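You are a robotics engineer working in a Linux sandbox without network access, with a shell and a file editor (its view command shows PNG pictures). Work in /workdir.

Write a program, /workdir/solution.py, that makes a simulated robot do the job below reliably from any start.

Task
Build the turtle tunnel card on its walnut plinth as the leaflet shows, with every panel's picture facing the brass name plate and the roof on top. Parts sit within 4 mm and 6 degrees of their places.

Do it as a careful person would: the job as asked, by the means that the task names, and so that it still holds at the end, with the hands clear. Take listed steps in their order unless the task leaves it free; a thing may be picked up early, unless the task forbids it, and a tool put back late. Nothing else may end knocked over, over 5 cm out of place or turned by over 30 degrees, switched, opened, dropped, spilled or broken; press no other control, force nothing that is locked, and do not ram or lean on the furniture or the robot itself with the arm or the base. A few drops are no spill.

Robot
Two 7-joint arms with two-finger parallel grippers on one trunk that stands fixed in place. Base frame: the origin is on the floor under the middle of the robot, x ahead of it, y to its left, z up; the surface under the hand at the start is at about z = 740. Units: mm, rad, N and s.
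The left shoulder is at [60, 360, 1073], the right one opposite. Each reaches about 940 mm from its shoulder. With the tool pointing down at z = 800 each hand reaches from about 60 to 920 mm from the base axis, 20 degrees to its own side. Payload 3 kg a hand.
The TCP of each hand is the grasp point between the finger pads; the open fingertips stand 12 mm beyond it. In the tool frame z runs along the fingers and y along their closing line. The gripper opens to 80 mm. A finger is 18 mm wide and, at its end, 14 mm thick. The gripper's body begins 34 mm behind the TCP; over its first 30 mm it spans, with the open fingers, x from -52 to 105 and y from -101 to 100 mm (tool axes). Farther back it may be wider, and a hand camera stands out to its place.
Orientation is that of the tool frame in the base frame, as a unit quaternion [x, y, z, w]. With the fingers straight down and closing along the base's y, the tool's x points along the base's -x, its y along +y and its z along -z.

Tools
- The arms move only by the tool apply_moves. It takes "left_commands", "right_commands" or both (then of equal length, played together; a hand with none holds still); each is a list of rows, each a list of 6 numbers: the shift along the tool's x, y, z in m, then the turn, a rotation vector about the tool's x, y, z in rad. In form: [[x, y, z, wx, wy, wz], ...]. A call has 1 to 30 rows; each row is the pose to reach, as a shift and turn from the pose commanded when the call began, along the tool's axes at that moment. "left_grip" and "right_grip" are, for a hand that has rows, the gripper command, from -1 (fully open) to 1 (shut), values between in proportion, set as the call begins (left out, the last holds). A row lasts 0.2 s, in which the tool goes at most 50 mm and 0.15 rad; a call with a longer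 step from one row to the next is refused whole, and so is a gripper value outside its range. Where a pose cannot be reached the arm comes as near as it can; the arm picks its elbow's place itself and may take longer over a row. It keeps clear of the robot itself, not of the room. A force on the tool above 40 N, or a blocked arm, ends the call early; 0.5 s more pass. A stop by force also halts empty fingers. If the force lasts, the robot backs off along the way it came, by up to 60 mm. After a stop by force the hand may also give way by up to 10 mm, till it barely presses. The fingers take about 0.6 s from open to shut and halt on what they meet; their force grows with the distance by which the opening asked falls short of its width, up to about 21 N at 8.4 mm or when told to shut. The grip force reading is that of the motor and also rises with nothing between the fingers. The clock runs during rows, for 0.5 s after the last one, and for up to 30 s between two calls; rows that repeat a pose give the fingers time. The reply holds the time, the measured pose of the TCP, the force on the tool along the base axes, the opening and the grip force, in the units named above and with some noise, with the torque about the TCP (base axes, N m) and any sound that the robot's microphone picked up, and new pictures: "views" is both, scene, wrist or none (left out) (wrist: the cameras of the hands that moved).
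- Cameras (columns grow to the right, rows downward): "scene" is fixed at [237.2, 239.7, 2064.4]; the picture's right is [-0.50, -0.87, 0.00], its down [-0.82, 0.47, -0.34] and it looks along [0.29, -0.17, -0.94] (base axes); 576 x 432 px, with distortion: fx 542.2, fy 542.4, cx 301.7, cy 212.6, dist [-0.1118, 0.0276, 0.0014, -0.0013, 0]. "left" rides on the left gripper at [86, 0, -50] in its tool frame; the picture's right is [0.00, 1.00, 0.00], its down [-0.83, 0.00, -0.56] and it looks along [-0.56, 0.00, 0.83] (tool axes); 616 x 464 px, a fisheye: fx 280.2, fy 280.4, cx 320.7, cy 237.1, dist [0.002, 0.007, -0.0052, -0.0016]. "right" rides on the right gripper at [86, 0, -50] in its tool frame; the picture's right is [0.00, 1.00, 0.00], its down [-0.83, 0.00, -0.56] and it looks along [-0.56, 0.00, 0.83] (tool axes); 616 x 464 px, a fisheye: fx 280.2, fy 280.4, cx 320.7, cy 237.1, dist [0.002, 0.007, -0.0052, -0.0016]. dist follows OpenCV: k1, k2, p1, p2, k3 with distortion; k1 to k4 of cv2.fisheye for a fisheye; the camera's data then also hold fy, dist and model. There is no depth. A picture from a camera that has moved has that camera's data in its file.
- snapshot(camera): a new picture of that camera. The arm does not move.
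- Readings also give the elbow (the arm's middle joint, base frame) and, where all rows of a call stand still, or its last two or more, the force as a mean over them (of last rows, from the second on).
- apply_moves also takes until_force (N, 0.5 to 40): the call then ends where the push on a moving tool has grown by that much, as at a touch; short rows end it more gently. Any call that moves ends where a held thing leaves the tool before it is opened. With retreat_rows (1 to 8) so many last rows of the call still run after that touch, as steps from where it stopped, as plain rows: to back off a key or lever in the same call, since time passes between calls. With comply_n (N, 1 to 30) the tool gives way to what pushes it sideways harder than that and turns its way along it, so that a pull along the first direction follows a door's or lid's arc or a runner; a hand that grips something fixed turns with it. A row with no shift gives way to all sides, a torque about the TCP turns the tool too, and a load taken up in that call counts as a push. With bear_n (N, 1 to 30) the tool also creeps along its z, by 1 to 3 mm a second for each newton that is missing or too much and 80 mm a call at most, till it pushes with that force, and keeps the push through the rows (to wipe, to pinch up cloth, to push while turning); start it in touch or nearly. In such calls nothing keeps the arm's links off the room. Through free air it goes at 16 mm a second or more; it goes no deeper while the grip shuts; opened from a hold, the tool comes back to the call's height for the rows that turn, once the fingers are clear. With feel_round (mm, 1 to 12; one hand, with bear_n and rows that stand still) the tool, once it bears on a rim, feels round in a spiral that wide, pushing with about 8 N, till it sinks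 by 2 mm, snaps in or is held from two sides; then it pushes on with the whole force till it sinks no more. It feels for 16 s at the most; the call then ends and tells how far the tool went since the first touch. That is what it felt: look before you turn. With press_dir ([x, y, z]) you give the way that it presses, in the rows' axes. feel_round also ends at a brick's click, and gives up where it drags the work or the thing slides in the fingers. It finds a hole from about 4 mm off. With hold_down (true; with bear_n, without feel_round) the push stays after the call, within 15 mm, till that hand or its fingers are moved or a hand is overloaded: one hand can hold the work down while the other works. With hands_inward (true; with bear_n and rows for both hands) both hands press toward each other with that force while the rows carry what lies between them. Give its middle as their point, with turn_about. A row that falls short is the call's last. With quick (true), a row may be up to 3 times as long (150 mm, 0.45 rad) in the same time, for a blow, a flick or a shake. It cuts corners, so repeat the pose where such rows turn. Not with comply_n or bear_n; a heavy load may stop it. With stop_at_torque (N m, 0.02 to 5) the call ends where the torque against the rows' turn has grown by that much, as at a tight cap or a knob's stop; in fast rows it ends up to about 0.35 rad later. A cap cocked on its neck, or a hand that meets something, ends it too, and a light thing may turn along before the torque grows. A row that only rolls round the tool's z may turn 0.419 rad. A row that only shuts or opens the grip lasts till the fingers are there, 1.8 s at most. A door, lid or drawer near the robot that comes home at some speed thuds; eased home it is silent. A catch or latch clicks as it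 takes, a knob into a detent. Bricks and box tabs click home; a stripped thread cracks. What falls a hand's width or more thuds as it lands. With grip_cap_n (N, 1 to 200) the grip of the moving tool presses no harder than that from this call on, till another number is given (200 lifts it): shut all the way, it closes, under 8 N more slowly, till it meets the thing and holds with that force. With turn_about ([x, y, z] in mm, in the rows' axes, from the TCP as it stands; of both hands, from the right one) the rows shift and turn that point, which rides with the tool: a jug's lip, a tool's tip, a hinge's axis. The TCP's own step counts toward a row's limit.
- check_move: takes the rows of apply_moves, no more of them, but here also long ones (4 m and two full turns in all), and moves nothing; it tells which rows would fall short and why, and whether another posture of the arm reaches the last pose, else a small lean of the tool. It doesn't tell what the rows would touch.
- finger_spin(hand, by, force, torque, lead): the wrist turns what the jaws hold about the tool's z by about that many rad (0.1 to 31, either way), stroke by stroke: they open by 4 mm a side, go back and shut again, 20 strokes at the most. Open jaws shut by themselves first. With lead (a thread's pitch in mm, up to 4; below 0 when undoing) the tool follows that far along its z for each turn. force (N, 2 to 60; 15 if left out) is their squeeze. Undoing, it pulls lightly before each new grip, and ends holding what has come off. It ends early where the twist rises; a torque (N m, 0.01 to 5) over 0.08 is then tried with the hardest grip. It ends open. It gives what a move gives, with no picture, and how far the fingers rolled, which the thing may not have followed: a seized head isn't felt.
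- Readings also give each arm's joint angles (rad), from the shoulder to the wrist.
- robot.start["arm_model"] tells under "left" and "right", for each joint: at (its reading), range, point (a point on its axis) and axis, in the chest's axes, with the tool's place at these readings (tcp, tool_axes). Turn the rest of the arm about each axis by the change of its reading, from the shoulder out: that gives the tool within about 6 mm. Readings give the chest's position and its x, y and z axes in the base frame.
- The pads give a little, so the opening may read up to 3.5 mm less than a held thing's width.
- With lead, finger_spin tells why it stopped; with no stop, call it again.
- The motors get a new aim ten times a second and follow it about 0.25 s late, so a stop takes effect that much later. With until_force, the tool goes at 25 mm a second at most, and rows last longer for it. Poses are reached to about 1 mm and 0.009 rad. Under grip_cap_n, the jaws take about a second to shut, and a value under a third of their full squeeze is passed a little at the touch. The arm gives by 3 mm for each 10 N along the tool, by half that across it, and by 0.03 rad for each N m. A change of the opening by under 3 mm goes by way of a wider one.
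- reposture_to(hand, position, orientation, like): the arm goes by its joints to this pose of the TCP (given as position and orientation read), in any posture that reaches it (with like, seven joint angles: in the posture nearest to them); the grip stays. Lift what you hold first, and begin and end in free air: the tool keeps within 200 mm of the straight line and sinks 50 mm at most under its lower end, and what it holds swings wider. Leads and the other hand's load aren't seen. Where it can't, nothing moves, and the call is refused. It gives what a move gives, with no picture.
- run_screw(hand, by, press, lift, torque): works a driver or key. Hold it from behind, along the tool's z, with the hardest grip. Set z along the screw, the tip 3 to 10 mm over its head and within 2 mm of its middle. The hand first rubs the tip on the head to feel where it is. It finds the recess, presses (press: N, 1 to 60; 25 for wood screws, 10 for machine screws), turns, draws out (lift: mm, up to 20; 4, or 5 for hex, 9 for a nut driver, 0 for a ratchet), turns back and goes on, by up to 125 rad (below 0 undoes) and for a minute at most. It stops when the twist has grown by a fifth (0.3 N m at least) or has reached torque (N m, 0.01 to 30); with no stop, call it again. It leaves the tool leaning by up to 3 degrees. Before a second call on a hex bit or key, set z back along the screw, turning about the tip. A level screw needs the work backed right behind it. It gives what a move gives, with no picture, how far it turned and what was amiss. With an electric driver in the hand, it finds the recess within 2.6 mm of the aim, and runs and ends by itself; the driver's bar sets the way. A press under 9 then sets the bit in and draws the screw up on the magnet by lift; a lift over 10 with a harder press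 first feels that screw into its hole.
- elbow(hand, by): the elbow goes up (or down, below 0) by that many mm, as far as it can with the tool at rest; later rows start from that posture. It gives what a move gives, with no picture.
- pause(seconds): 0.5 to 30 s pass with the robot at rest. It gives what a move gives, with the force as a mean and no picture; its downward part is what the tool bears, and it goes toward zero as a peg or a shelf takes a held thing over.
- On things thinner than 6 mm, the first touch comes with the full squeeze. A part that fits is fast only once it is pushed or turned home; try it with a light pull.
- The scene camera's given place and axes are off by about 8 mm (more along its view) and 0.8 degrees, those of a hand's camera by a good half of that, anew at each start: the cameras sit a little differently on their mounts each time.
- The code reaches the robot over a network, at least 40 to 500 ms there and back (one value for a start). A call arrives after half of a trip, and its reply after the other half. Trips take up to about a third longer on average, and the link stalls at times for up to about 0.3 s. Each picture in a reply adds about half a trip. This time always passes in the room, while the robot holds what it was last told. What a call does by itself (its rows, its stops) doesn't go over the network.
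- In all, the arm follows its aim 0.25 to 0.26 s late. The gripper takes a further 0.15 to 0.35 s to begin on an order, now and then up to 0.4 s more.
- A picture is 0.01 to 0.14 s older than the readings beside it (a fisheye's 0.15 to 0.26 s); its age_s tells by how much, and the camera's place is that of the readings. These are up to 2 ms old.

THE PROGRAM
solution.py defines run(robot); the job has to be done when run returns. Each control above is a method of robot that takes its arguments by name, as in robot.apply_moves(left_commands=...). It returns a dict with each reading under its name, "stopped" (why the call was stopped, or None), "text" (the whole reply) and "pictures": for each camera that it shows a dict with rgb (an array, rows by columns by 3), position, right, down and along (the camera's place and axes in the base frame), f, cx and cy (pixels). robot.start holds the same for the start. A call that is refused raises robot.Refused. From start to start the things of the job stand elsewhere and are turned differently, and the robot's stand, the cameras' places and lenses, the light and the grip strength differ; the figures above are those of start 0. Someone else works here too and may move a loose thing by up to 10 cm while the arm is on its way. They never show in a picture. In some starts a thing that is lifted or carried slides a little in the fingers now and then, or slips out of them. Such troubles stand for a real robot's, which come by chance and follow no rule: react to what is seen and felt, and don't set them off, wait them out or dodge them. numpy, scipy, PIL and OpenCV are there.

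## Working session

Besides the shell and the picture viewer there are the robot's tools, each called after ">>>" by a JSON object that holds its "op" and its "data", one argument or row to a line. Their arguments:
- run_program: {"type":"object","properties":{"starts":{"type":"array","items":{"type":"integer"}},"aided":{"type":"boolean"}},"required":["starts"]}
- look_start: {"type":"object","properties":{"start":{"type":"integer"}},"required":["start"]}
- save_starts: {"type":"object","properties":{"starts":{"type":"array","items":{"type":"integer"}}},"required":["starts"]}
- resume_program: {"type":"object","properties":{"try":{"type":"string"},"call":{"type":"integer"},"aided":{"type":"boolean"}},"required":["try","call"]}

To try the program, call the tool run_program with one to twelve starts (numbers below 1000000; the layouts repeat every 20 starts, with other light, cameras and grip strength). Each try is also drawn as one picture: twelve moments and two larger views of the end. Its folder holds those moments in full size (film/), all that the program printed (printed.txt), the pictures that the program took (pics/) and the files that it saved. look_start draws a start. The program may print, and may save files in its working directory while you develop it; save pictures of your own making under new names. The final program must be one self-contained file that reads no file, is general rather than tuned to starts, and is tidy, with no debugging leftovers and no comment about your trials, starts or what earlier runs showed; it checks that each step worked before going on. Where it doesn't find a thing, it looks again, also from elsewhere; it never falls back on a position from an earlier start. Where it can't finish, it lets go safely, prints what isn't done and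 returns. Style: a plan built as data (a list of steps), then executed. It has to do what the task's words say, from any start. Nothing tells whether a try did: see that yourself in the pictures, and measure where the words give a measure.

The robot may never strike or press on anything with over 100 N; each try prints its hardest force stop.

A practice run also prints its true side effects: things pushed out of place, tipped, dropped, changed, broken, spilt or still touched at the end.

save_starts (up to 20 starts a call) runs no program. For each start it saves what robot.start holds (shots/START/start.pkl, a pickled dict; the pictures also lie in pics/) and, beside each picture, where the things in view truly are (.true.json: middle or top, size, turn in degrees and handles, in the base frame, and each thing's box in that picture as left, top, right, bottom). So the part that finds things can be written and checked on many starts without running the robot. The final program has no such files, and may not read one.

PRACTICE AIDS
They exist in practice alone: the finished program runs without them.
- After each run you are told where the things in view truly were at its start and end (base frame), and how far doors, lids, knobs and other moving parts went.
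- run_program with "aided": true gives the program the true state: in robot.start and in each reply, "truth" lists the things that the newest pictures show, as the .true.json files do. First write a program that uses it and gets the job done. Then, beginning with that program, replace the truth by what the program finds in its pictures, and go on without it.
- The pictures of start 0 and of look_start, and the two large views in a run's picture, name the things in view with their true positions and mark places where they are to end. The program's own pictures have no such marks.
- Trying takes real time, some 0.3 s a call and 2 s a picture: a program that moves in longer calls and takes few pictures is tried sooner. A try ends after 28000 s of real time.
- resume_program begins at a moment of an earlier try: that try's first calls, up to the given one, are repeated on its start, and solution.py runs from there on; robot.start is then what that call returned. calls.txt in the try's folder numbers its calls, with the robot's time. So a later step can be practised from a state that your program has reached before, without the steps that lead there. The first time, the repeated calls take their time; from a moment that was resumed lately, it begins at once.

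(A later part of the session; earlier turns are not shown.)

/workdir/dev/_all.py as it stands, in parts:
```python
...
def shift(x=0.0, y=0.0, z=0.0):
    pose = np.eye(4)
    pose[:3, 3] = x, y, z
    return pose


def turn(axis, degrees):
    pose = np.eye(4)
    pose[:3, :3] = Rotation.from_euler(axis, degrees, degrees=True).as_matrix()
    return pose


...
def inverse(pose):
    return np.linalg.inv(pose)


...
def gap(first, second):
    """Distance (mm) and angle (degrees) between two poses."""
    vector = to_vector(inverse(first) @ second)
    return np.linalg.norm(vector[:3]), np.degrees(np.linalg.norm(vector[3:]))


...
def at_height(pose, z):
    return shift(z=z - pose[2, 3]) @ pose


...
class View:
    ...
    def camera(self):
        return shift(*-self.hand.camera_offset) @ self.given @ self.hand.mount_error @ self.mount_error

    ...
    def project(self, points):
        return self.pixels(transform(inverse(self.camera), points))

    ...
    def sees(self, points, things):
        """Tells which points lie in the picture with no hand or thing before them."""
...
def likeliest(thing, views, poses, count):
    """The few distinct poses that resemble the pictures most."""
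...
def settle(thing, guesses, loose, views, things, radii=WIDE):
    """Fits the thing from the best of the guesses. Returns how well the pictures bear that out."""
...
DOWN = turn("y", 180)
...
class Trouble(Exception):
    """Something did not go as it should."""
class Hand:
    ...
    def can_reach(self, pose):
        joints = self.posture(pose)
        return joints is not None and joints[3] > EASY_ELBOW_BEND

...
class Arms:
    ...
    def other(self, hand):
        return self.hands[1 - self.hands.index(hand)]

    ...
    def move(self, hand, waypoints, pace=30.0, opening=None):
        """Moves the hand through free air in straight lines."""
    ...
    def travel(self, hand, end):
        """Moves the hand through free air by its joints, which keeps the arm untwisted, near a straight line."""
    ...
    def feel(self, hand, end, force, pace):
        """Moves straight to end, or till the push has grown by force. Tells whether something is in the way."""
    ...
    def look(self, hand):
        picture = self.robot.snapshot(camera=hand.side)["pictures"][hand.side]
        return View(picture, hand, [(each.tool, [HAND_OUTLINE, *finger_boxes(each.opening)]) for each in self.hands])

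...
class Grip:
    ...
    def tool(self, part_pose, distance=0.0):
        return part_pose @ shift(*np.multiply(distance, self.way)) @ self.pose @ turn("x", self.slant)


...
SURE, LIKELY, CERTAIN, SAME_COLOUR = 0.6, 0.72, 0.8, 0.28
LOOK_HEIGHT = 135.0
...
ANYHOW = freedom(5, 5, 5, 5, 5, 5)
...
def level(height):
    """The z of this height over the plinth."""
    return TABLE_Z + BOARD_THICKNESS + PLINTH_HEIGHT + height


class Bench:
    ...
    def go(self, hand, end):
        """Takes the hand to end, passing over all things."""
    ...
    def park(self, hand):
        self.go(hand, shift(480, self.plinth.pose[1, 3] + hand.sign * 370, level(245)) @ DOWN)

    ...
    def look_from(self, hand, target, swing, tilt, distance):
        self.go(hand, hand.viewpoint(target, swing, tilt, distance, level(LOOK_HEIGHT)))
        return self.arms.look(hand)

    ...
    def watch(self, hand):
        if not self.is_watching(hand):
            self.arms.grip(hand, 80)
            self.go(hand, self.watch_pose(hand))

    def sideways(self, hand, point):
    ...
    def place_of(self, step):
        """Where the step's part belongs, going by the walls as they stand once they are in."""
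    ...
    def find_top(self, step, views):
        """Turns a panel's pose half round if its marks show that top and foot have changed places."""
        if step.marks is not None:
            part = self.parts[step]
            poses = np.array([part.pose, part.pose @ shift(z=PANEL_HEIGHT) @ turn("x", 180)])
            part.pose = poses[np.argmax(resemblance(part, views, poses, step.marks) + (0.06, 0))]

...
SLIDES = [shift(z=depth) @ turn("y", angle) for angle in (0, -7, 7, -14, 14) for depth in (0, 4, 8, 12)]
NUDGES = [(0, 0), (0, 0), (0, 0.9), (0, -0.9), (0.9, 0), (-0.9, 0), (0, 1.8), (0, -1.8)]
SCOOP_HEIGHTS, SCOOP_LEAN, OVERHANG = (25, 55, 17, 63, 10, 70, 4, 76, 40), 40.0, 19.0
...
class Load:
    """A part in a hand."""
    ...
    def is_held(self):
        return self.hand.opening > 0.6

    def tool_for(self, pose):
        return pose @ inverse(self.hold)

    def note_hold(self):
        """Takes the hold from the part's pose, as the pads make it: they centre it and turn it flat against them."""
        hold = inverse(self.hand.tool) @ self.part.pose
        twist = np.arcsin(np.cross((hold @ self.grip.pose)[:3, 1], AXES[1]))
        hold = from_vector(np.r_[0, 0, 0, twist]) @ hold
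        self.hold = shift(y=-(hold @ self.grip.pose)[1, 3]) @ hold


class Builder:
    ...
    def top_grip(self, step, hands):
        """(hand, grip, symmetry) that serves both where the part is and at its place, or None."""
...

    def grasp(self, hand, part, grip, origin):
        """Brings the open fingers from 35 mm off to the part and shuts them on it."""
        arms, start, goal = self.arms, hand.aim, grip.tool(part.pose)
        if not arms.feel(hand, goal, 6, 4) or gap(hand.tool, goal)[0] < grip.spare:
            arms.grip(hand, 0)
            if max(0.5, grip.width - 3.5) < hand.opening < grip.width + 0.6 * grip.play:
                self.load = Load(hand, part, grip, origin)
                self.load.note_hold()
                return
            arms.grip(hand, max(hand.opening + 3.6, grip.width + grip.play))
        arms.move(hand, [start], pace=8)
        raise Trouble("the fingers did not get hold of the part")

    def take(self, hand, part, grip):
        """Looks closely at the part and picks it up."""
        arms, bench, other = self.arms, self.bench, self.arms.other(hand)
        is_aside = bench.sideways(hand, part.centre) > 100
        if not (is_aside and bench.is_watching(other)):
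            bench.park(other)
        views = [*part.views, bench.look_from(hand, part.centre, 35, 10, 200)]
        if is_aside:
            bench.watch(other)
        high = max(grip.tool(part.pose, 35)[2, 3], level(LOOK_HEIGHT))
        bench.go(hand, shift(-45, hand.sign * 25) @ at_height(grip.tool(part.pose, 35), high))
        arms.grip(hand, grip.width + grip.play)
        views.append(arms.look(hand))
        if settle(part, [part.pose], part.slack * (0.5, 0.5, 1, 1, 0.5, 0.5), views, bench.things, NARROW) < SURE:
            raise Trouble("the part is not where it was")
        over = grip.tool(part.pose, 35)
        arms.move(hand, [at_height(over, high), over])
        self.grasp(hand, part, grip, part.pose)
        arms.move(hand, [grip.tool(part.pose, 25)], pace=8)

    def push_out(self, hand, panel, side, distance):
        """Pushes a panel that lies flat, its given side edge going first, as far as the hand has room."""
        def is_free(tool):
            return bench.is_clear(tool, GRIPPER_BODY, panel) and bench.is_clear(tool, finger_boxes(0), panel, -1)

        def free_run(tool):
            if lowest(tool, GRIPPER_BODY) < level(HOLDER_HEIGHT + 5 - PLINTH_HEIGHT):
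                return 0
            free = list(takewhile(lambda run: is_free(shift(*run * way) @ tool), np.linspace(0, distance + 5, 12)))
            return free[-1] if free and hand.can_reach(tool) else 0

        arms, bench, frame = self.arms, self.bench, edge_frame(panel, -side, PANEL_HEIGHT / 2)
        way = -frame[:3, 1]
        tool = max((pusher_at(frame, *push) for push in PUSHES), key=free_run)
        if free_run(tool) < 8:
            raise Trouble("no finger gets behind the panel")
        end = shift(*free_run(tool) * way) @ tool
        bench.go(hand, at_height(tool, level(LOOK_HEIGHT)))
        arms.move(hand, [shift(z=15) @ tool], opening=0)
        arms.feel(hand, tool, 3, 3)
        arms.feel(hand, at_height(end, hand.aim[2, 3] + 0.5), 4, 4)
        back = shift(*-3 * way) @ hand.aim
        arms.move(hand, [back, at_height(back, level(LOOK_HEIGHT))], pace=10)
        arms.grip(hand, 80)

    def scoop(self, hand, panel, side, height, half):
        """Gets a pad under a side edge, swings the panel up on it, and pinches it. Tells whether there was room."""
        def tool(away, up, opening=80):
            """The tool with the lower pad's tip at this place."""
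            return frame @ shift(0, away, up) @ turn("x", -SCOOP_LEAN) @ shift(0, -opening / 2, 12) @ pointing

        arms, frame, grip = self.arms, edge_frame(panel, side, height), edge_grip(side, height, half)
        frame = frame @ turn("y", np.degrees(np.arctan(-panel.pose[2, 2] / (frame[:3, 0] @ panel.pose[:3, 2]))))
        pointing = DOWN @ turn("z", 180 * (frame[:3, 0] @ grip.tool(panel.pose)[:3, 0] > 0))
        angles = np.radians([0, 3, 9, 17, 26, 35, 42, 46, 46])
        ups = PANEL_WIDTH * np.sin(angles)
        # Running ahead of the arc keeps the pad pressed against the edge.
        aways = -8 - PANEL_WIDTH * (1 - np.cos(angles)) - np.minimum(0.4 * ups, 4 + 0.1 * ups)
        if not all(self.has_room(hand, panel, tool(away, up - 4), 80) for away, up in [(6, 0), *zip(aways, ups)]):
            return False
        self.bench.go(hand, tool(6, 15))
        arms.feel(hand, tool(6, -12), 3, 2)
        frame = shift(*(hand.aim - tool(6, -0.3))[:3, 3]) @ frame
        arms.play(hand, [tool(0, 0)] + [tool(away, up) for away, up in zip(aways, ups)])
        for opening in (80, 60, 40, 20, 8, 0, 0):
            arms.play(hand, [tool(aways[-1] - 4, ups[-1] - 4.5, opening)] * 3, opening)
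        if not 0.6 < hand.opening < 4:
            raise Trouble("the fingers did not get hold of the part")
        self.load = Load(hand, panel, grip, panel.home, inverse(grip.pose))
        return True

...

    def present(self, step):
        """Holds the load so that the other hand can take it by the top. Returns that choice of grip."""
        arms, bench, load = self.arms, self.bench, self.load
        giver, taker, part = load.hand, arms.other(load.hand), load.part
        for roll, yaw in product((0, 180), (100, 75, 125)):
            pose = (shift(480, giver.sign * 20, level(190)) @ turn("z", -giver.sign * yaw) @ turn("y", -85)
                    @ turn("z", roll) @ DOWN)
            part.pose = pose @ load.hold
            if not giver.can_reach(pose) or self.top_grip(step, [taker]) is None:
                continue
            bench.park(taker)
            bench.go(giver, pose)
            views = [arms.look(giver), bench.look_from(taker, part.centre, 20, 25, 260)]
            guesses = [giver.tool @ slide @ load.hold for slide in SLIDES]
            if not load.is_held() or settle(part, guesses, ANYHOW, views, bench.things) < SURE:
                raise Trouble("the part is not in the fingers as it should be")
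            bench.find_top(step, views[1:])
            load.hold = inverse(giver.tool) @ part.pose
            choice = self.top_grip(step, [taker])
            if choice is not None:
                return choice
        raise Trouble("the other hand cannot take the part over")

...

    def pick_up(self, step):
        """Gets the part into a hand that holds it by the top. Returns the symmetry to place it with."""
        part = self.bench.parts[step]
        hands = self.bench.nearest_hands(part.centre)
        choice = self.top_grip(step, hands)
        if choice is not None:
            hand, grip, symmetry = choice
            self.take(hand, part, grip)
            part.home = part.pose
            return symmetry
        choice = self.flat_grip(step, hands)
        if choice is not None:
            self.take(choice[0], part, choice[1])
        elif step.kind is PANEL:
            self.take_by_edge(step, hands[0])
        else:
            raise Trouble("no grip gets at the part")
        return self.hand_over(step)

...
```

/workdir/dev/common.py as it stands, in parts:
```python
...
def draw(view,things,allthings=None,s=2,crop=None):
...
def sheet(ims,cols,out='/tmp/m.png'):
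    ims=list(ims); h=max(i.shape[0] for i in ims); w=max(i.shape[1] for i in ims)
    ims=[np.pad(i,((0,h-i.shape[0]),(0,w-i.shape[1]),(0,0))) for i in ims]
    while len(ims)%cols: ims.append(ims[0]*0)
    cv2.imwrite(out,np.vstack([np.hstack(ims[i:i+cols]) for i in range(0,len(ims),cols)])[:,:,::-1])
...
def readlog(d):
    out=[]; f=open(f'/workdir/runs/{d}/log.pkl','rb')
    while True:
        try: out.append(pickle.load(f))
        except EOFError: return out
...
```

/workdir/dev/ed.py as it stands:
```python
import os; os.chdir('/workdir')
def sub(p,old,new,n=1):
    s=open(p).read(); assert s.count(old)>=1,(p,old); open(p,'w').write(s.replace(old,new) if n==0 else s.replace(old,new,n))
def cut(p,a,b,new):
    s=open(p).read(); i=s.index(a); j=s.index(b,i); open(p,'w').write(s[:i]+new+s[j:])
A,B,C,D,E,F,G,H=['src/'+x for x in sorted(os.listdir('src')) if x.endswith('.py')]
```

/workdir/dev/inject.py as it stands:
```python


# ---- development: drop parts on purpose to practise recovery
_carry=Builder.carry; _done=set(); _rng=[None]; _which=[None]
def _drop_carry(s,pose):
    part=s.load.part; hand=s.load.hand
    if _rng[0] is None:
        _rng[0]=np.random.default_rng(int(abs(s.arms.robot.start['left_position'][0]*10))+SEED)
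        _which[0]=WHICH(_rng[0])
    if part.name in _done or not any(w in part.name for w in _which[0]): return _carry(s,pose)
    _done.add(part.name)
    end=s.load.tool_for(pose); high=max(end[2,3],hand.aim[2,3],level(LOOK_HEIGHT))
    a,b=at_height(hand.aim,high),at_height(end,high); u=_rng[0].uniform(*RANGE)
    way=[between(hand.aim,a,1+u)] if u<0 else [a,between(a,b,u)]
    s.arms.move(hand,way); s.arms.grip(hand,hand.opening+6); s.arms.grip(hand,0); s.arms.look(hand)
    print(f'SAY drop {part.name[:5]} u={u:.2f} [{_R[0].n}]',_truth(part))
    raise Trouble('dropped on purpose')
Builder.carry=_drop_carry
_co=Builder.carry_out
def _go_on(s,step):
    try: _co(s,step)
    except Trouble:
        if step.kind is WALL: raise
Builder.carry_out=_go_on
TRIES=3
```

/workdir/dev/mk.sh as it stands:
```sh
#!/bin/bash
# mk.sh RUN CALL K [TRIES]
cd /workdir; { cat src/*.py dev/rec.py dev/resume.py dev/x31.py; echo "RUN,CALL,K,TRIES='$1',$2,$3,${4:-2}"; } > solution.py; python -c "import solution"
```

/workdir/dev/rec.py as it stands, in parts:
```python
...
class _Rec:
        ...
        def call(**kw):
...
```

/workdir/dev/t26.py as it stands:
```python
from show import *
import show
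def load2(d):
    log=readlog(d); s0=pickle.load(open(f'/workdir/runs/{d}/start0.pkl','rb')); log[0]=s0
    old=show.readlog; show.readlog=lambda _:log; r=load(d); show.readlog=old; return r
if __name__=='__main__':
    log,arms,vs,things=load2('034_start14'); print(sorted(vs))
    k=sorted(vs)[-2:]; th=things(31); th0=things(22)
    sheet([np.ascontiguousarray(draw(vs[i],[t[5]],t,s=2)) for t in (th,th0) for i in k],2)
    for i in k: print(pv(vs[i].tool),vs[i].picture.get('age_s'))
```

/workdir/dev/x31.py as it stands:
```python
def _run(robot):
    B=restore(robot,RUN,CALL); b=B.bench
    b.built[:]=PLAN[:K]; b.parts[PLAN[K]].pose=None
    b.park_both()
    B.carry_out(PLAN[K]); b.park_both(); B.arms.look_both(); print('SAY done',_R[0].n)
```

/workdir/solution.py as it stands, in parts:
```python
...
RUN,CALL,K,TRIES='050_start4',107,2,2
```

```bash
cd /workdir; cut -c1-200 runs/055_start4/trace.txt | sed 's/  */ /g' | head -60
```

```text
 [11] settle card [636.19 29.94 773.78 -0.01 0. 0.27] sup 0.90 col 0.52 moved [0.49 0.1 ]
 [11] measure blue bubbl [36.03 -0. 0.83 0.35 -0.23 -0.24] sup 0.20 moved [0.17 0.48] col 0.00 plinth [636.19 29.94 0.27]
 [21] settle blue bubbl [ -41.28 -139.53 -23.26 -0.02 4.05 -0.24] sup 0.50 col 0.10 moved [338.14 4.06]
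 [21] settle blue bubbl [ -29.44 195.85 -2.17 -178.24 75.41 179.02] sup 0.97 col 0.74 moved [ 22.57 104.62] c [644.51 223.94 761.5 ] [([645.0, 225.0, 763.0], -92.0, 105)]
 [24 t=314.0] left at [617.2 263.3 791.9] F [-0.1 -0.7 0.8] w 0.0 
 [31 t=325.9] left at [628.2 229.4 839.3] F [ 0. -0.5 1.1] w 0.0 
 [32 t=327.3] left at [628.2 229.4 839.3] F [ 0.4 -0.3 -0.4] w 0.0 
 [32] TROUBLE the fingers did not get hold of the part
blue bubble panel: the fingers did not get hold of the part.
 [44] settle card [635.96 29.96 773.78 -0.01 0. 0.25] sup 0.90 col 0.51 moved [0.23 0.01]
 [44] measure blue bubbl [36.43 -0. 1.38 0.03 -0.1 0.03] sup 0.24 moved [0.58 0.11] col 0.00 plinth [635.96 29.96 0.25]
 [54] settle blue bubbl [ 12.69 193.54 -22.72 -0.21 3.91 -2.81] sup 0.39 col 0.21 moved [24.73 2.8 ]
 [54] settle blue bubbl [ -29.41 196.32 -1.8 -177.53 75.34 179.65] sup 0.97 col 0.80 moved [ 27.46 100.69] c [644.34 224.35 761.83] [([645.0, 225.0, 763.0], -92.0, 105)]
 [57 t=410.3] left at [617.2 263. 796.1] F [-0.7 0.3 0. ] w 79.6 STOP stopped in row 15 (left hand): the force on the tool changed by as much as was asked; the 
 [64 t=422.1] left at [629.6 232.3 843.9] F [-2.7 4. 2.7] w 1.7 
 [65 t=423.6] left at [629.8 232.4 843.9] F [-2. 4.2 4. ] w 1.5 
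 [70] settle blue bubbl [-165.58 -64.07 194.2 -9.82 1.04 -10.22] sup 0.69 col 0.31 moved [13.46 14.88] c [ 472.56 -28.22 1007.4 ] [([471.0, -32.0, 989.0], -100.0, 9)]
 [73 t=447.2] right at [ 474.6 -21.6 1041.8] F [-0.3 0.4 -0.3] w 24.4 
 [74 t=449.1] right at [ 474.6 -21.6 1041.9] F [-0.4 -0.1 1.2] w 0.0 
 [76] TROUBLE the fingers did not get hold of the part
blue bubble panel: the fingers did not get hold of the part.
 [80 t=461.8] left at [632.3 314.7 828.1] F [-1.6 -0.6 3.1] w 1.4 STOP stopped in row 8 (left hand): the force on the tool passed its limit at 40 N (the readings
 [80] TROUBLE a move was stopped: stopped in row 8 (left hand): the force on the tool passed its limit at 40 N (the readings are from after the stop); the commanded pose is now the measured one
While putting a part back: a move was stopped: stopped in row 8 (left hand): the force on the tool passed its limit at 40 N (the readings are from after the stop); the commanded pose is now the measur
 [87] TROUBLE the blue bubble panel could not be placed
Traceback (most recent call last):
 File "solution.py", line 1512, in run
 try: _run(_R[0])
 ~~~~^^^^^^^
 File "solution.py", line 1554, in _run
 B.carry_out(PLAN[K]); b.park_both(); B.arms.look_both(); print('SAY done',_R[0].n)
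 ~~~~~~~~~~~^^^^^^^^^
 File "solution.py", line 1431, in carry_out
 raise Trouble(f"the {step.name} could not be placed")
<run_path>.Trouble: the blue bubble panel could not be placed

Stopped CRASH Trouble('the blue bubble panel could not be placed')
```

View /workdir/runs/055_start4/film.png

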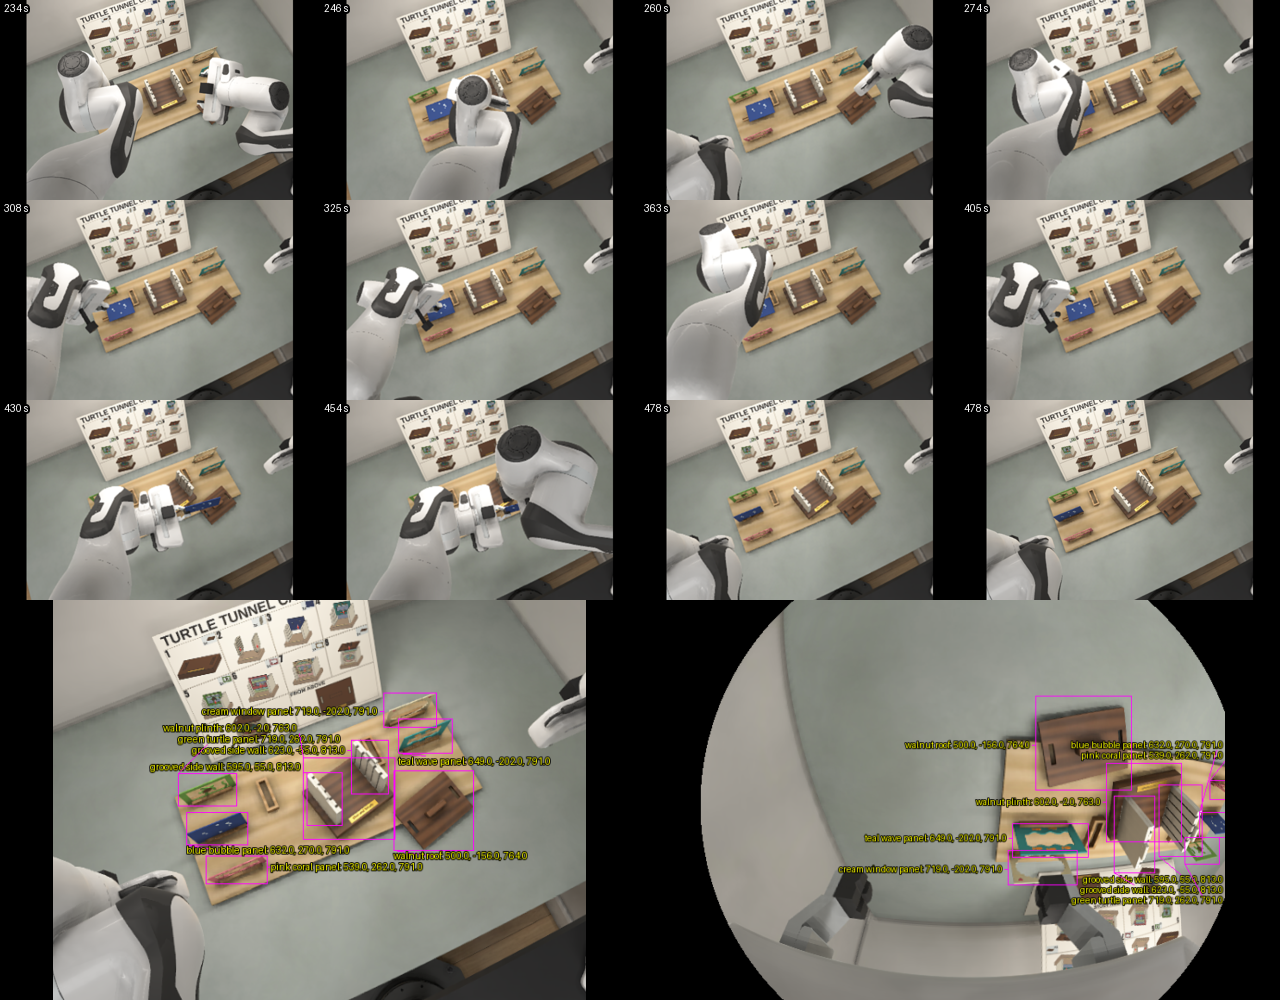

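```bash
cd /workdir/dev; cat > sh2.py <<'E'
# sh2.py RUN call... : half-size views with the model drawn
from t26 import *
import os
d=sys.argv[1]
log,arms,vs,things=(load2 if os.path.exists(f'/workdir/runs/{d}/start0.pkl') else load)(d); ims=[]
for a in sys.argv[2:]:
    plain=a.endswith('p'); i=max(k for k in vs if k<=int(a.rstrip('p'))); j=i
    while j in vs: j+=1
    th=things(j); im=np.ascontiguousarray(draw(vs[i],[] if plain else th,th,s=1)); cv2.putText(im,str(i),(5,20),0,.7,(255,255,0),2); ims.append(im)
sheet(ims,min(3,len(ims)))
E
python sh2.py 055_start4 68 70; python - <<'E'
from common import *
log=readlog('055_start4')
for i in range(64,72): n,k,r=log[i]; print(i,n,r.get('left_position'),r.get('left_contact_force'),r.get('stopped'),[t['centre'] for t in r.get('truth',[]) if 'plinth' in t['name']])
E
```

```text
64 apply_moves [629.6, 232.3, 843.9] [-2.7, 4.0, 2.7] None [[629.0, 30.0, 763.0]]
65 apply_moves [629.8, 232.4, 843.9] [-2.0, 4.2, 4.0] None [[629.0, 30.0, 763.0]]
66 apply_moves [628.6, 229.5, 908.5] [0.5, -0.2, -0.1] None [[629.0, 30.0, 763.0]]
67 reposture_to [480.3, 19.4, 964.2] [-0.4, -0.2, -1.1] None [[602.0, -2.0, 763.0]]
68 snapshot None None None [[602.0, -2.0, 763.0]]
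69 reposture_to [480.2, 19.4, 964.1] [-0.3, -0.1, -0.7] None [[602.0, -2.0, 763.0]]
70 snapshot None None None [[602.0, -2.0, 763.0]]
71 reposture_to [480.3, 19.6, 964.1] [-0.5, 0.6, -0.5] None [[602.0, -2.0, 763.0]]
```

View /tmp/m.png

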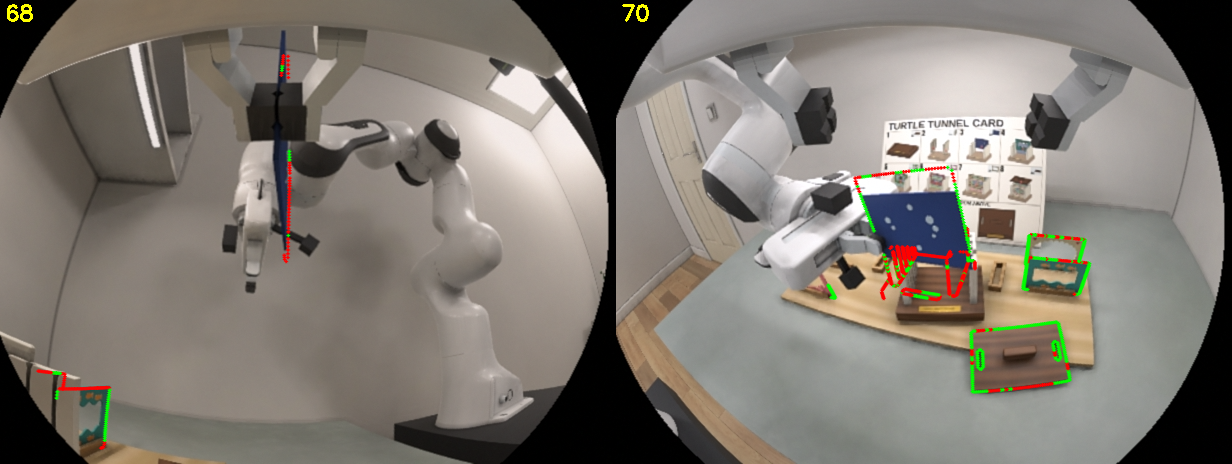

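```bash
cd /workdir/dev; python - <<'E'
from ed import *
sub(H,'NUDGES =','''WIDE_SLIDES = np.array([shift(x, 0, z) @ turn("y", angle)
                        for x in span(24, 3) for z in span(12, 3) for angle in span(40, 4)])
NUDGES =''')
cut(H,'    def grasp','    def take(','''    def grasp(self, hand, part, grip, origin):
        """Brings the open fingers from 35 mm off to the part and shuts them on it. Tells whether they hold it."""
        arms, start, goal = self.arms, hand.aim, grip.tool(part.pose)
        if not arms.feel(hand, goal, 6, 4) or gap(hand.tool, goal)[0] < grip.spare:
            arms.grip(hand, 0)
            if max(0.5, grip.width - 3.5) < hand.opening < grip.width + 0.6 * grip.play:
                self.load = Load(hand, part, grip, origin)
                self.load.note_hold()
                return True
            arms.grip(hand, max(hand.opening + 3.6, grip.width + grip.play))
        arms.move(hand, [start], pace=8)
        return False

''')
sub(H,'''        self.grasp(hand, part, grip, part.pose)
''','''        if not self.grasp(hand, part, grip, part.pose):
            raise Trouble("the fingers did not get hold of the part")
''')
sub(H,'''        self.bench.go(hand, tool(6, 15))
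''','''        arms.grip(hand, 80)
        self.bench.go(hand, tool(6, 15))
''')
sub(H,'''pace=10)
        arms.grip(hand, 80)

    def scoop''','''pace=10)
        arms.grip(hand, 80)

    def scoop''')
sub(H,'Load(hand, panel, grip, panel.home, inverse(grip.pose))','Load(hand, panel, grip, hand.tool @ inverse(grip.pose), inverse(grip.pose))')
cut(H,'    def present','    def pick_up','''    def present(self, step, pose):
        """Holds the load up at this pose of the tool, and sees how it sits. Returns a grip for the other hand, or None."""
        arms, bench, load = self.arms, self.bench, self.load
        giver, taker, part = load.hand, arms.other(load.hand), load.part
        part.pose = pose @ load.hold
        if not giver.can_reach(pose) or self.top_grip(step, [taker]) is None:
            return None
        bench.park(taker)
        arms.move(giver, [at_height(giver.aim, level(LOOK_HEIGHT + 100))], pace=12)
        arms.travel(giver, at_height(pose, giver.aim[2, 3]))
        arms.move(giver, [pose])
        views = [bench.look_from(taker, part.centre, swing, 25, 260) for swing in (10, 45)]
        if not load.is_held():
            raise Trouble("the part has left the fingers")
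        guesses = likeliest(part, views, giver.tool @ WIDE_SLIDES @ load.hold, 3)
        if settle(part, guesses, ANYHOW, views + [arms.look(giver)], bench.things) < LIKELY:
            return None
        bench.find_top(step, views)
        load.hold = inverse(giver.tool) @ part.pose
        return self.top_grip(step, [taker])

    def hand_over(self, step):
        """Passes the load to the other hand, which takes it by the top. Returns the symmetry to place it with."""
        arms, bench, given = self.arms, self.bench, self.load
        giver, part = given.hand, given.part
        for roll, yaw in product((0, 180), (100, 75, 125)):
            pointing = turn("z", -giver.sign * yaw) @ turn("y", -85) @ turn("z", roll) @ DOWN
            choice = self.present(step, shift(480, giver.sign * 20, level(190)) @ pointing)
            if choice is None:
                continue
            taker, grip, symmetry = choice
            bench.go(taker, grip.tool(part.pose, 90))
            arms.move(taker, [grip.tool(part.pose, 35)], opening=grip.width + grip.play)
            if self.grasp(taker, part, grip, part.home):
                arms.grip(giver, given.grip.width + given.grip.play)
                arms.move(giver, [giver.aim @ shift(z=-60)], pace=10)
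                bench.park(giver)
                bench.go(taker, self.load.tool_for(bench.place_of(step) @ shift(z=130) @ symmetry))
                return symmetry
            arms.move(taker, [grip.tool(part.pose, 90)])
        raise Trouble("the other hand cannot take the part over")

''')
E
cd ..; dev/mk.sh 050_start4 107 2
```

```text
(no output)
```

>>> {"op": "resume_program", "data": {
  "try": "050_start4",
  "call": 107,
  "aided": true
}}

```text
start 4: the program ran to its end; ended at 413 s after 76 calls; force stops 0; side effects: none; picture: runs/056_start4/film.png
truly, at the start (base frame, mm): grooved side wall middle [672.0, 154.0, 805.0], turned -90.0 degrees; grooved side wall middle [672.0, -94.0, 805.0], turned 90.0 degrees; cream window panel middle [720.0, -202.0, 791.0], turned -90.0 degrees; pink coral panel middle [539.0, 262.0, 791.0], turned -90.0 degrees; green turtle panel middle [720.0, 262.0, 791.0], turned -90.0 degrees; teal wave panel middle [650.0, -202.0, 791.0], turned -90.0 degrees; blue bubble panel middle [630.0, 262.0, 791.0], turned -90.0 degrees; walnut roof middle [500.0, -156.0, 764.0], turned -75.0 degrees; walnut plinth middle [629.0, 30.0, 763.0], turned -90.0 degrees; tunnel card board middle [627.0, 30.0, 752.0], turned -90.0 degrees; tunnel card leaflet middle [892.0, 30.0, 873.0], turned -90.0 degrees
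truly, at the end (base frame, mm): grooved side wall middle [636.0, 87.0, 813.0], turned -90.0 degrees; grooved side wall middle [636.0, -26.0, 813.0], turned 90.0 degrees; cream window panel middle [719.0, -202.0, 791.0], turned -90.0 degrees; pink coral panel middle [539.0, 262.0, 791.0], turned -90.0 degrees; green turtle panel middle [719.0, 262.0, 791.0], turned -90.0 degrees; teal wave panel middle [649.0, -202.0, 791.0], turned -90.0 degrees; blue bubble panel middle [672.0, 30.0, 815.0], turned -90.0 degrees; walnut roof middle [500.0, -156.0, 764.0], turned -75.0 degrees
SAY done 76
```

```bash
cd /workdir; cat > dev/cfg.py <<'E'
SEED=3; RANGE=(-0.1,0.9)
WHICH=lambda r:['blue','teal','green','pink','cream','roof']
TRIES=3
E
cat src/*.py dev/rec.py dev/inject.py dev/cfg.py > solution.py; python -c "import solution"
```

```text
(no output)
```

>>> {"op": "run_program", "data": {
  "starts": [9,10,11],
  "aided": true
}}

```text
start 9: the program ran to its end; ended at 1127 s after 455 calls; force stops 0; side effects: none; picture: runs/057_start9/film.png
truly, at the start (base frame, mm): grooved side wall middle [672.0, 154.0, 805.0], turned -90.0 degrees; grooved side wall middle [672.0, -94.0, 805.0], turned 90.0 degrees; cream window panel middle [719.0, -202.0, 791.0], turned -90.0 degrees; pink coral panel middle [540.0, 262.0, 791.0], turned -90.0 degrees; green turtle panel middle [720.0, 262.0, 791.0], turned -90.0 degrees; teal wave panel middle [650.0, -202.0, 791.0], turned -90.0 degrees; blue bubble panel middle [630.0, 262.0, 791.0], turned -90.0 degrees; walnut roof middle [522.0, -241.0, 764.0], turned -171.0 degrees; walnut plinth middle [629.0, 30.0, 763.0], turned -90.0 degrees; tunnel card board middle [627.0, 30.0, 752.0], turned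 -90.0 degrees; tunnel card leaflet middle [892.0, 30.0, 873.0], turned -90.0 degrees
truly, at the end (base frame, mm): grooved side wall middle [637.0, 87.0, 813.0], turned -90.0 degrees; grooved side wall middle [637.0, -26.0, 813.0], turned 90.0 degrees; cream window panel middle [628.0, -128.0, 765.0], turned -79.0 degrees; pink coral panel middle [501.0, 240.0, 753.0], turned -90.0 degrees; green turtle panel middle [720.0, 262.0, 791.0], turned -90.0 degrees; teal wave panel middle [680.0, -75.0, 773.0], turned 5.0 degrees; blue bubble panel middle [604.0, 180.0, 761.0], turned -100.0 degrees; walnut roof middle [637.0, 29.0, 870.0], turned -90.0 degrees
SAY drop blue  u=0.40 [107] [([604.0, 180.0, 761.0], -100.0, 100)]
[132] TROUBLE no finger gets behind the panel
[152] TROUBLE no finger gets behind the panel
[155] TROUBLE the blue bubble panel could not be placed
SAY drop teal  u=0.19 [171] [([609.0, -159.0, 763.0], -88.0, 94)]
[221] TROUBLE a move was stopped: stopped in row 5 (right hand): the arm was blocked; the 
[222] TROUBLE a move was stopped: stopped in row 2 (right hand): the arm was blocked; the 
[223] TROUBLE a move was stopped: stopped in row 2 (right hand): the arm was blocked (fore
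[224] TROUBLE a move was stopped: stopped in row 2 (right hand): the arm was blocked (fore
[225] TROUBLE a move was stopped: stopped in row 4 (right hand): the arm was blocked; the 
SAY drop pink  u=0.09 [265] [([501.0, 240.0, 753.0], -90.0, 108)]
[318] TROUBLE the part is not to be seen
[322] TROUBLE the pink coral panel could not be placed
SAY drop cream u=0.37 [338] [([632.0, -124.0, 763.0], -81.0, 106)]
[361] TROUBLE no finger gets behind the panel
[381] TROUBLE no finger gets behind the panel
[384] TROUBLE the cream window panel could not be placed
SAY drop roof u=0.52 [400] [([564.0, -103.0, 778.0], -119.0, 11)]

start 10: the program ran to its end; ended at 1832 s after 680 calls; force stops 0; side effects: none; picture: runs/057_start10/film.png
truly, at the start (base frame, mm): grooved side wall middle [672.0, 154.0, 805.0], turned -90.0 degrees; grooved side wall middle [672.0, -94.0, 805.0], turned 90.0 degrees; cream window panel middle [720.0, -202.0, 791.0], turned -90.0 degrees; pink coral panel middle [539.0, 262.0, 791.0], turned -90.0 degrees; green turtle panel middle [720.0, 262.0, 791.0], turned -90.0 degrees; teal wave panel middle [650.0, -202.0, 791.0], turned -90.0 degrees; blue bubble panel middle [630.0, 262.0, 791.0], turned -90.0 degrees; walnut roof middle [519.0, -245.0, 764.0], turned 38.0 degrees; walnut plinth middle [629.0, 30.0, 763.0], turned -90.0 degrees; tunnel card board middle [627.0, 30.0, 752.0], turned -90.0 degrees; tunnel card leaflet middle [892.0, 30.0, 873.0], turned -90.0 degrees
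truly, at the end (base frame, mm): grooved side wall middle [636.0, 87.0, 813.0], turned -89.0 degrees; grooved side wall middle [637.0, -27.0, 813.0], turned 90.0 degrees; cream window panel middle [601.0, 30.0, 815.0], turned -90.0 degrees; pink coral panel middle [524.0, 192.0, 760.0], turned -93.0 degrees; green turtle panel middle [607.0, 109.0, 804.0], turned -87.0 degrees; teal wave panel middle [655.0, 29.0, 815.0], turned -90.0 degrees; walnut roof middle [637.0, 30.0, 871.0], turned 91.0 degrees
SAY drop blue  u=0.73 [107] [([661.0, 110.0, 894.0], -91.0, 20)]
SAY drop teal  u=0.01 [246] [([664.0, -201.0, 763.0], -90.0, 106)]
SAY drop green u=0.73 [330] [([607.0, 109.0, 804.0], -87.0, 90)]
[383] TROUBLE the part is not to be seen
[423] TROUBLE the part is not to be seen
[427] TROUBLE the green turtle panel could not be placed
SAY drop pink  u=0.31 [443] [([524.0, 192.0, 760.0], -93.0, 90)]
[478] TROUBLE the fingers did not get hold of the part
[511] TROUBLE the fingers did not get hold of the part
[517] TROUBLE the pink coral panel could not be placed
SAY drop cream u=0.42 [533] [([629.0, -105.0, 761.0], -91.0, 104)]
SAY drop roof u=0.45 [626] [([569.0, -125.0, 777.0], 60.0, 10)]

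start 11: the program ran to its end; ended at 1438 s after 600 calls; force stops 0; side effects: none; picture: runs/057_start11/film.png
truly, at the start (base frame, mm): grooved side wall middle [672.0, 154.0, 805.0], turned -90.0 degrees; grooved side wall middle [672.0, -94.0, 805.0], turned 90.0 degrees; cream window panel middle [719.0, -202.0, 791.0], turned -90.0 degrees; pink coral panel middle [540.0, 262.0, 791.0], turned -90.0 degrees; green turtle panel middle [720.0, 262.0, 791.0], turned -90.0 degrees; teal wave panel middle [650.0, -202.0, 791.0], turned -90.0 degrees; blue bubble panel middle [630.0, 262.0, 791.0], turned -90.0 degrees; walnut roof middle [527.0, -217.0, 764.0], turned -14.0 degrees; walnut plinth middle [629.0, 30.0, 763.0], turned -90.0 degrees; tunnel card board middle [627.0, 30.0, 752.0], turned -90.0 degrees; tunnel card leaflet middle [892.0, 30.0, 873.0], turned -90.0 degrees
truly, at the end (base frame, mm): grooved side wall middle [637.0, 86.0, 813.0], turned -90.0 degrees; grooved side wall middle [638.0, -27.0, 813.0], turned 90.0 degrees; cream window panel middle [678.0, -177.0, 764.0], turned -90.0 degrees; pink coral panel middle [619.0, 30.0, 815.0], turned -90.0 degrees; green turtle panel middle [566.0, 137.0, 765.0], turned -150.0 degrees; teal wave panel middle [539.0, -111.0, 752.0], turned 35.0 degrees; walnut roof middle [638.0, 31.0, 870.0], turned -90.0 degrees
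SAY drop blue  u=0.13 [107] [([590.0, 232.0, 758.0], -90.0, 99)]
SAY drop teal  u=0.66 [218] [([539.0, -119.0, 756.0], 37.0, 88)]
[240] TROUBLE no grip gets at the part
[260] TROUBLE no grip gets at the part
[263] TROUBLE the teal wave panel could not be placed
SAY drop green u=0.29 [279] [([744.0, 209.0, 758.0], -89.0, 114)]
[321] TROUBLE a move was stopped: stopped (left hand): the held thing left the tool; the c
[345] TROUBLE no grip gets at the part
[348] TROUBLE the green turtle panel could not be placed
SAY drop pink  u=0.17 [364] [([519.0, 227.0, 758.0], -93.0, 110)]
SAY drop cream u=0.05 [453] [([672.0, -191.0, 761.0], -90.0, 79)]
[490] TROUBLE the fingers did not get hold of the part
[522] TROUBLE a move was stopped: stopped (right hand): the held thing left the tool; the 
[530] TROUBLE the cream window panel could not be placed
SAY drop roof u=0.17 [546] [([546.0, -175.0, 766.0], -27.0, 1)]
```

```bash
cd /workdir/dev; cat > sh3.py <<'E'
# sh3.py RUN:call:partname ... : best view of the true place of a part at or before call
from t26 import *
import os
ims=[]; L={}
for a in sys.argv[1:]:
    d,c,name=a.split(':'); c=int(c)
    if d not in L: L[d]=(load2 if os.path.exists(f'/workdir/runs/{d}/start0.pkl') else load)(d)
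    log,arms,vs,things=L[d]
    best=[]
    for k in vs:
        if c-22<=k<=c:
            t=[x for x in vs[k].truth or [] if name in x['name']]
            if t:
                p=np.array(t[0]['centre']); px=vs[k].project(p[None])[0]
                best.append((vs[k].sees(p[None]+np.array([(0,0,0),(40,40,0),(-40,-40,0),(40,-40,0),(-40,40,0)]),[]).sum()-np.linalg.norm(vs[k].camera[:3,3]-p)/100,k,px))
    _,k,px=max(best); th=things(c+1)
    im=draw(vs[k],[t for t in th if name in t.name],th,s=2)[::-1,::-1]
    x,y=(px*2).astype(int); im=np.pad(im,((220,220),(220,220),(0,0)))[y:y+440,x:x+440]
    im=np.ascontiguousarray(im[::-1,::-1]); cv2.putText(im,f'{d[4:]} {k} {name}',(5,20),0,.6,(255,255,0),2); ims.append(im)
sheet(ims,min(4,len(ims)))
E
python sh3.py 057_start9:131:blue 057_start9:300:pink 057_start9:360:cream 057_start10:362:green 057_start10:470:pink 057_start11:239:teal 057_start11:305:green 057_start11:480:cream
cd ..; f(){ awk -v a=$2 -v b=$3 '{n=$0; if (match($0,/\[[0-9]+/)) k=substr($0,RSTART+1,RLENGTH-1)+0; if (k>=a && k<=b) print}' runs/$1/trace.txt | grep -v "settle card\|^[a-zA-Z].*: " | sed 's/  */ /g' | cut -c1-${4:-190}; }; declare -f f > dev/f.sh; f 057_start9 190 225 230; f 057_start10 462 480; f 057_start11 298 322; f 057_start11 472 523
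```

```text
 [195] settle teal wave [ -45.4 -191.62 -23.15 0.06 2.92 1.45] sup 0.35 col 0.23 moved [6.41 3.25]
 [195] settle teal wave [ 13.16 -187.69 -8.03 169.81 -85.56 -167.56] sup 0.99 col 0.86 moved [54.43 94.38] c [ 609.41 -158.75 763.18] [([609.0, -159.0, 763.0], -88.0, 94)]
 [197 t=437.9] right at [607.4 -90.8 786.3] F [ 0.5 -0.1 0.2] w 0.1 
 [198 t=440.6] right at [605.8 -89.6 769.1] F [-0.3 0.9 -0.4] w 0.1 
 [199 t=446.5] right at [ 610.8 -179. 769.6] F [-0.3 0.7 -0.2] w 0.1 
 [209] measure teal wave [17.78 -0. 0.41 0.02 -0.55 0.05] sup 0.20 moved [0.63 0.55] col 0.00 plinth [636.2 30.49 -0.03]
 [217] settle teal wave [ -32.57 -273.93 -22.97 -0.07 -3.69 0.43] sup 0.25 col 0.12 moved [12.61 7.7 ]
 [217] settle teal wave [ 13.38 -272.69 -9.96 177.03 -85.95 -175.4 ] sup 0.98 col 0.86 moved [59.91 98.06] c [ 609.54 -243.31 761.48] [([609.0, -243.0, 762.0], -88.0, 94)]
 [221 t=518.6] right at [ 622.6 -281.4 848.9] F [0.6 0.5 0. ] w 79.6 STOP stopped in row 5 (right hand): the arm was blocked; the commanded pose is now the measured
 [221] TROUBLE a move was stopped: stopped in row 5 (right hand): the arm was blocked; the commanded pose is now the measured one
 [222 t=519.6] right at [ 621.5 -280. 851.8] F [-1.3 0.5 -1.3] w 79.6 STOP stopped in row 2 (right hand): the arm was blocked; the commanded pose is now the measured
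 [222] TROUBLE a move was stopped: stopped in row 2 (right hand): the arm was blocked; the commanded pose is now the measured one
== green turtle panel [222 t=519.6 cpu=430] left [ 0. 0. 75.5 180. 0. 90. ] 22
 [223 t=520.6] right at [ 621.3 -278.3 854.5] F [ 0.7 -0.3 0. ] w 79.6 STOP stopped in row 2 (right hand): the arm was blocked (forearm on something outside); the com
 [223] TROUBLE a move was stopped: stopped in row 2 (right hand): the arm was blocked (forearm on something outside); the commanded pose is now the measured one
 [224 t=522.5] right at [ 620.4 -272.6 859.9] F [ 0.2 -0.2 -0.2] w 79.6 STOP stopped in row 2 (right hand): the arm was blocked (forearm on something outside); the com
 [224] TROUBLE a move was stopped: stopped in row 2 (right hand): the arm was blocked (forearm on something outside); the commanded pose is now the measured one
== pink coral panel [224 t=522.5 cpu=430] left [ 0. 0. 75.5 180. 0. 90. ] 22
 [225 t=524.0] right at [ 620.7 -272.4 902.5] F [0.1 0.1 0.8] w 79.6 STOP stopped in row 4 (right hand): the arm was blocked; the commanded pose is now the measured
 [225] TROUBLE a move was stopped: stopped in row 4 (right hand): the arm was blocked; the commanded pose is now the measured one
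 [467] settle pink coral [-132.82 165.45 -23.51 -0.02 5.36 0.66] sup 0.40 col 0.26 moved [6.86 9.38]
 [467] settle pink coral [-70.88 160.27 -15.91 89.63 -81.12 -92.69] sup 0.91 col 0.78 moved [55.77 86.59] c [525.22 191.54 758.01] [([524.0, 192.0, 760.0], -93.0, 90)]
== pink coral panel [467 t=1301.1 cpu=1042] left [ 4. -49. 53. 0. 84. 180.] 8
 [475] settle pink coral [-72.09 160.49 -15.13 87.74 -81.19 -90.83] sup 0.99 col 0.85 moved [1.45 0.3 ] c [524.02 191.76 758.99] [([524.0, 192.0, 760.0], -93.0, 90)]
 [477 t=1355.3] left at [509.3 142.4 767.7] F [-0.5 0.3 0.2] w 20.4 STOP stopped in row 8 (left hand): the force on the tool changed by as much as was asked; the c
 [478] TROUBLE the fingers did not get hold of the part
 [304] settle green turt [-53.34 -20.9 -23.02 0.02 0.47 3.88] sup 0.53 col 0.30 moved [2.98 3.91]
 [304] settle green turt [ 69.92 178.4 -1.28 179.25 65.39 179.75] sup 0.90 col 0.60 moved [233.24 114.61] c [742.69 208.67 755.41] [([744.0, 209.0, 758.0], -89.0, 114)]
== green turtle panel [304 t=709.4 cpu=518] left [-4. 48.5 44. 0. 84. 0. ] 8
 [312] settle green turt [ 70.61 178.35 -0.71 179.24 65.61 179.75] sup 0.99 col 0.61 moved [0.89 0.22] c [743.44 208.62 756.12] [([744.0, 209.0, 758.0], -89.0, 114)]
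 [314 t=760.7] left at [750.1 257.7 764.7] F [-0.2 -0.6 0.1] w 21.5 STOP stopped in row 10 (left hand): the force on the tool changed by as much as was asked; the 
 [315 t=762.5] left at [750.2 257.8 764.7] F [0.4 0.2 0.3] w 11.8 
 [321 t=777.0] left at [ 632.7 149.6 1007.5] F [-0.4 0. -0.8] w 0.0 STOP stopped (left hand): the held thing left the tool; the commanded pose is now the measured 
 [321] NOTE: heard: thud, thud
 [321] TROUBLE a move was stopped: stopped (left hand): the held thing left the tool; the commanded pose is now the measured one
 [477] settle cream wind [ 44.06 -222.65 -22.81 -0.02 8.82 -0.13] sup 0.42 col 0.48 moved [26.07 4.82]
 [477] settle cream wind [ 72.04 -221.63 -21.02 -8.57 -78.91 7.87] sup 0.99 col 0.91 moved [54.08 83.03] c [ 671.66 -190.66 759.94] [([672.0, -191.0, 761.0], -90.0, 79)]
 [482 t=1171.3] right at [ 641.5 -228.4 796.2] F [0.6 0.2 0.5] w 79.9 STOP stopped in row 13 (right hand): the force on the tool changed by as much as was asked; the
 [489 t=1182.6] right at [ 650.8 -195.8 844.5] F [-0.3 0.2 0. ] w 0.0 
 [490 t=1184.0] right at [ 650.8 -195.8 844.5] F [-0.6 -0.3 0.3] w 0.0 
 [490] TROUBLE the fingers did not get hold of the part
 [501] measure cream wind [-35.53 -0.26 0.99 -0.36 0.32 0.23] sup 0.65 moved [0.24 0.58] col 0.20 plinth [636.98 30.18 0.39]
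 [509] settle cream wind [ 45.17 -210.66 -22.87 0.1 7.84 0.92] sup 0.35 col 0.41 moved [0.69 3.95]
 [509] settle cream wind [ 79.01 -207.01 -9.31 167.47 -89.87 -167.85] sup 0.98 col 0.93 moved [36.78 94.12] c [ 677.38 -176.3 763.95] [([677.0, -176.0, 764.0], -90.0, 90)]
== cream window panel [509 t=1219.9 cpu=814] right [ 4. -49.5 43. 0. 84. 180. ] 8
 [517] settle cream wind [ 79.02 -207.01 -9.88 15.49 -89.88 -15.84] sup 0.99 col 0.93 moved [0.57 0.24] c [ 677.39 -176.31 763.55] [([677.0, -176.0, 764.0], -90.0, 90)]
 [519 t=1272.9] right at [ 674.4 -226.2 776.8] F [-0.6 -0.7 0.5] w 18.5 STOP stopped in row 9 (right hand): the force on the tool changed by as much as was asked; the 
 [520 t=1274.8] right at [ 674.4 -226.2 777. ] F [ 0.9 -0.7 0.6] w 8.5 
 [522 t=1277.5] left at [529.6 123.5 952.9] F [-0.4 -0.2 0.5] w 80.2 STOP stopped (right hand): the held thing left the tool; the commanded pose is now the measured
 [522] TROUBLE a move was stopped: stopped (right hand): the held thing left the tool; the commanded pose is now the measured one
```

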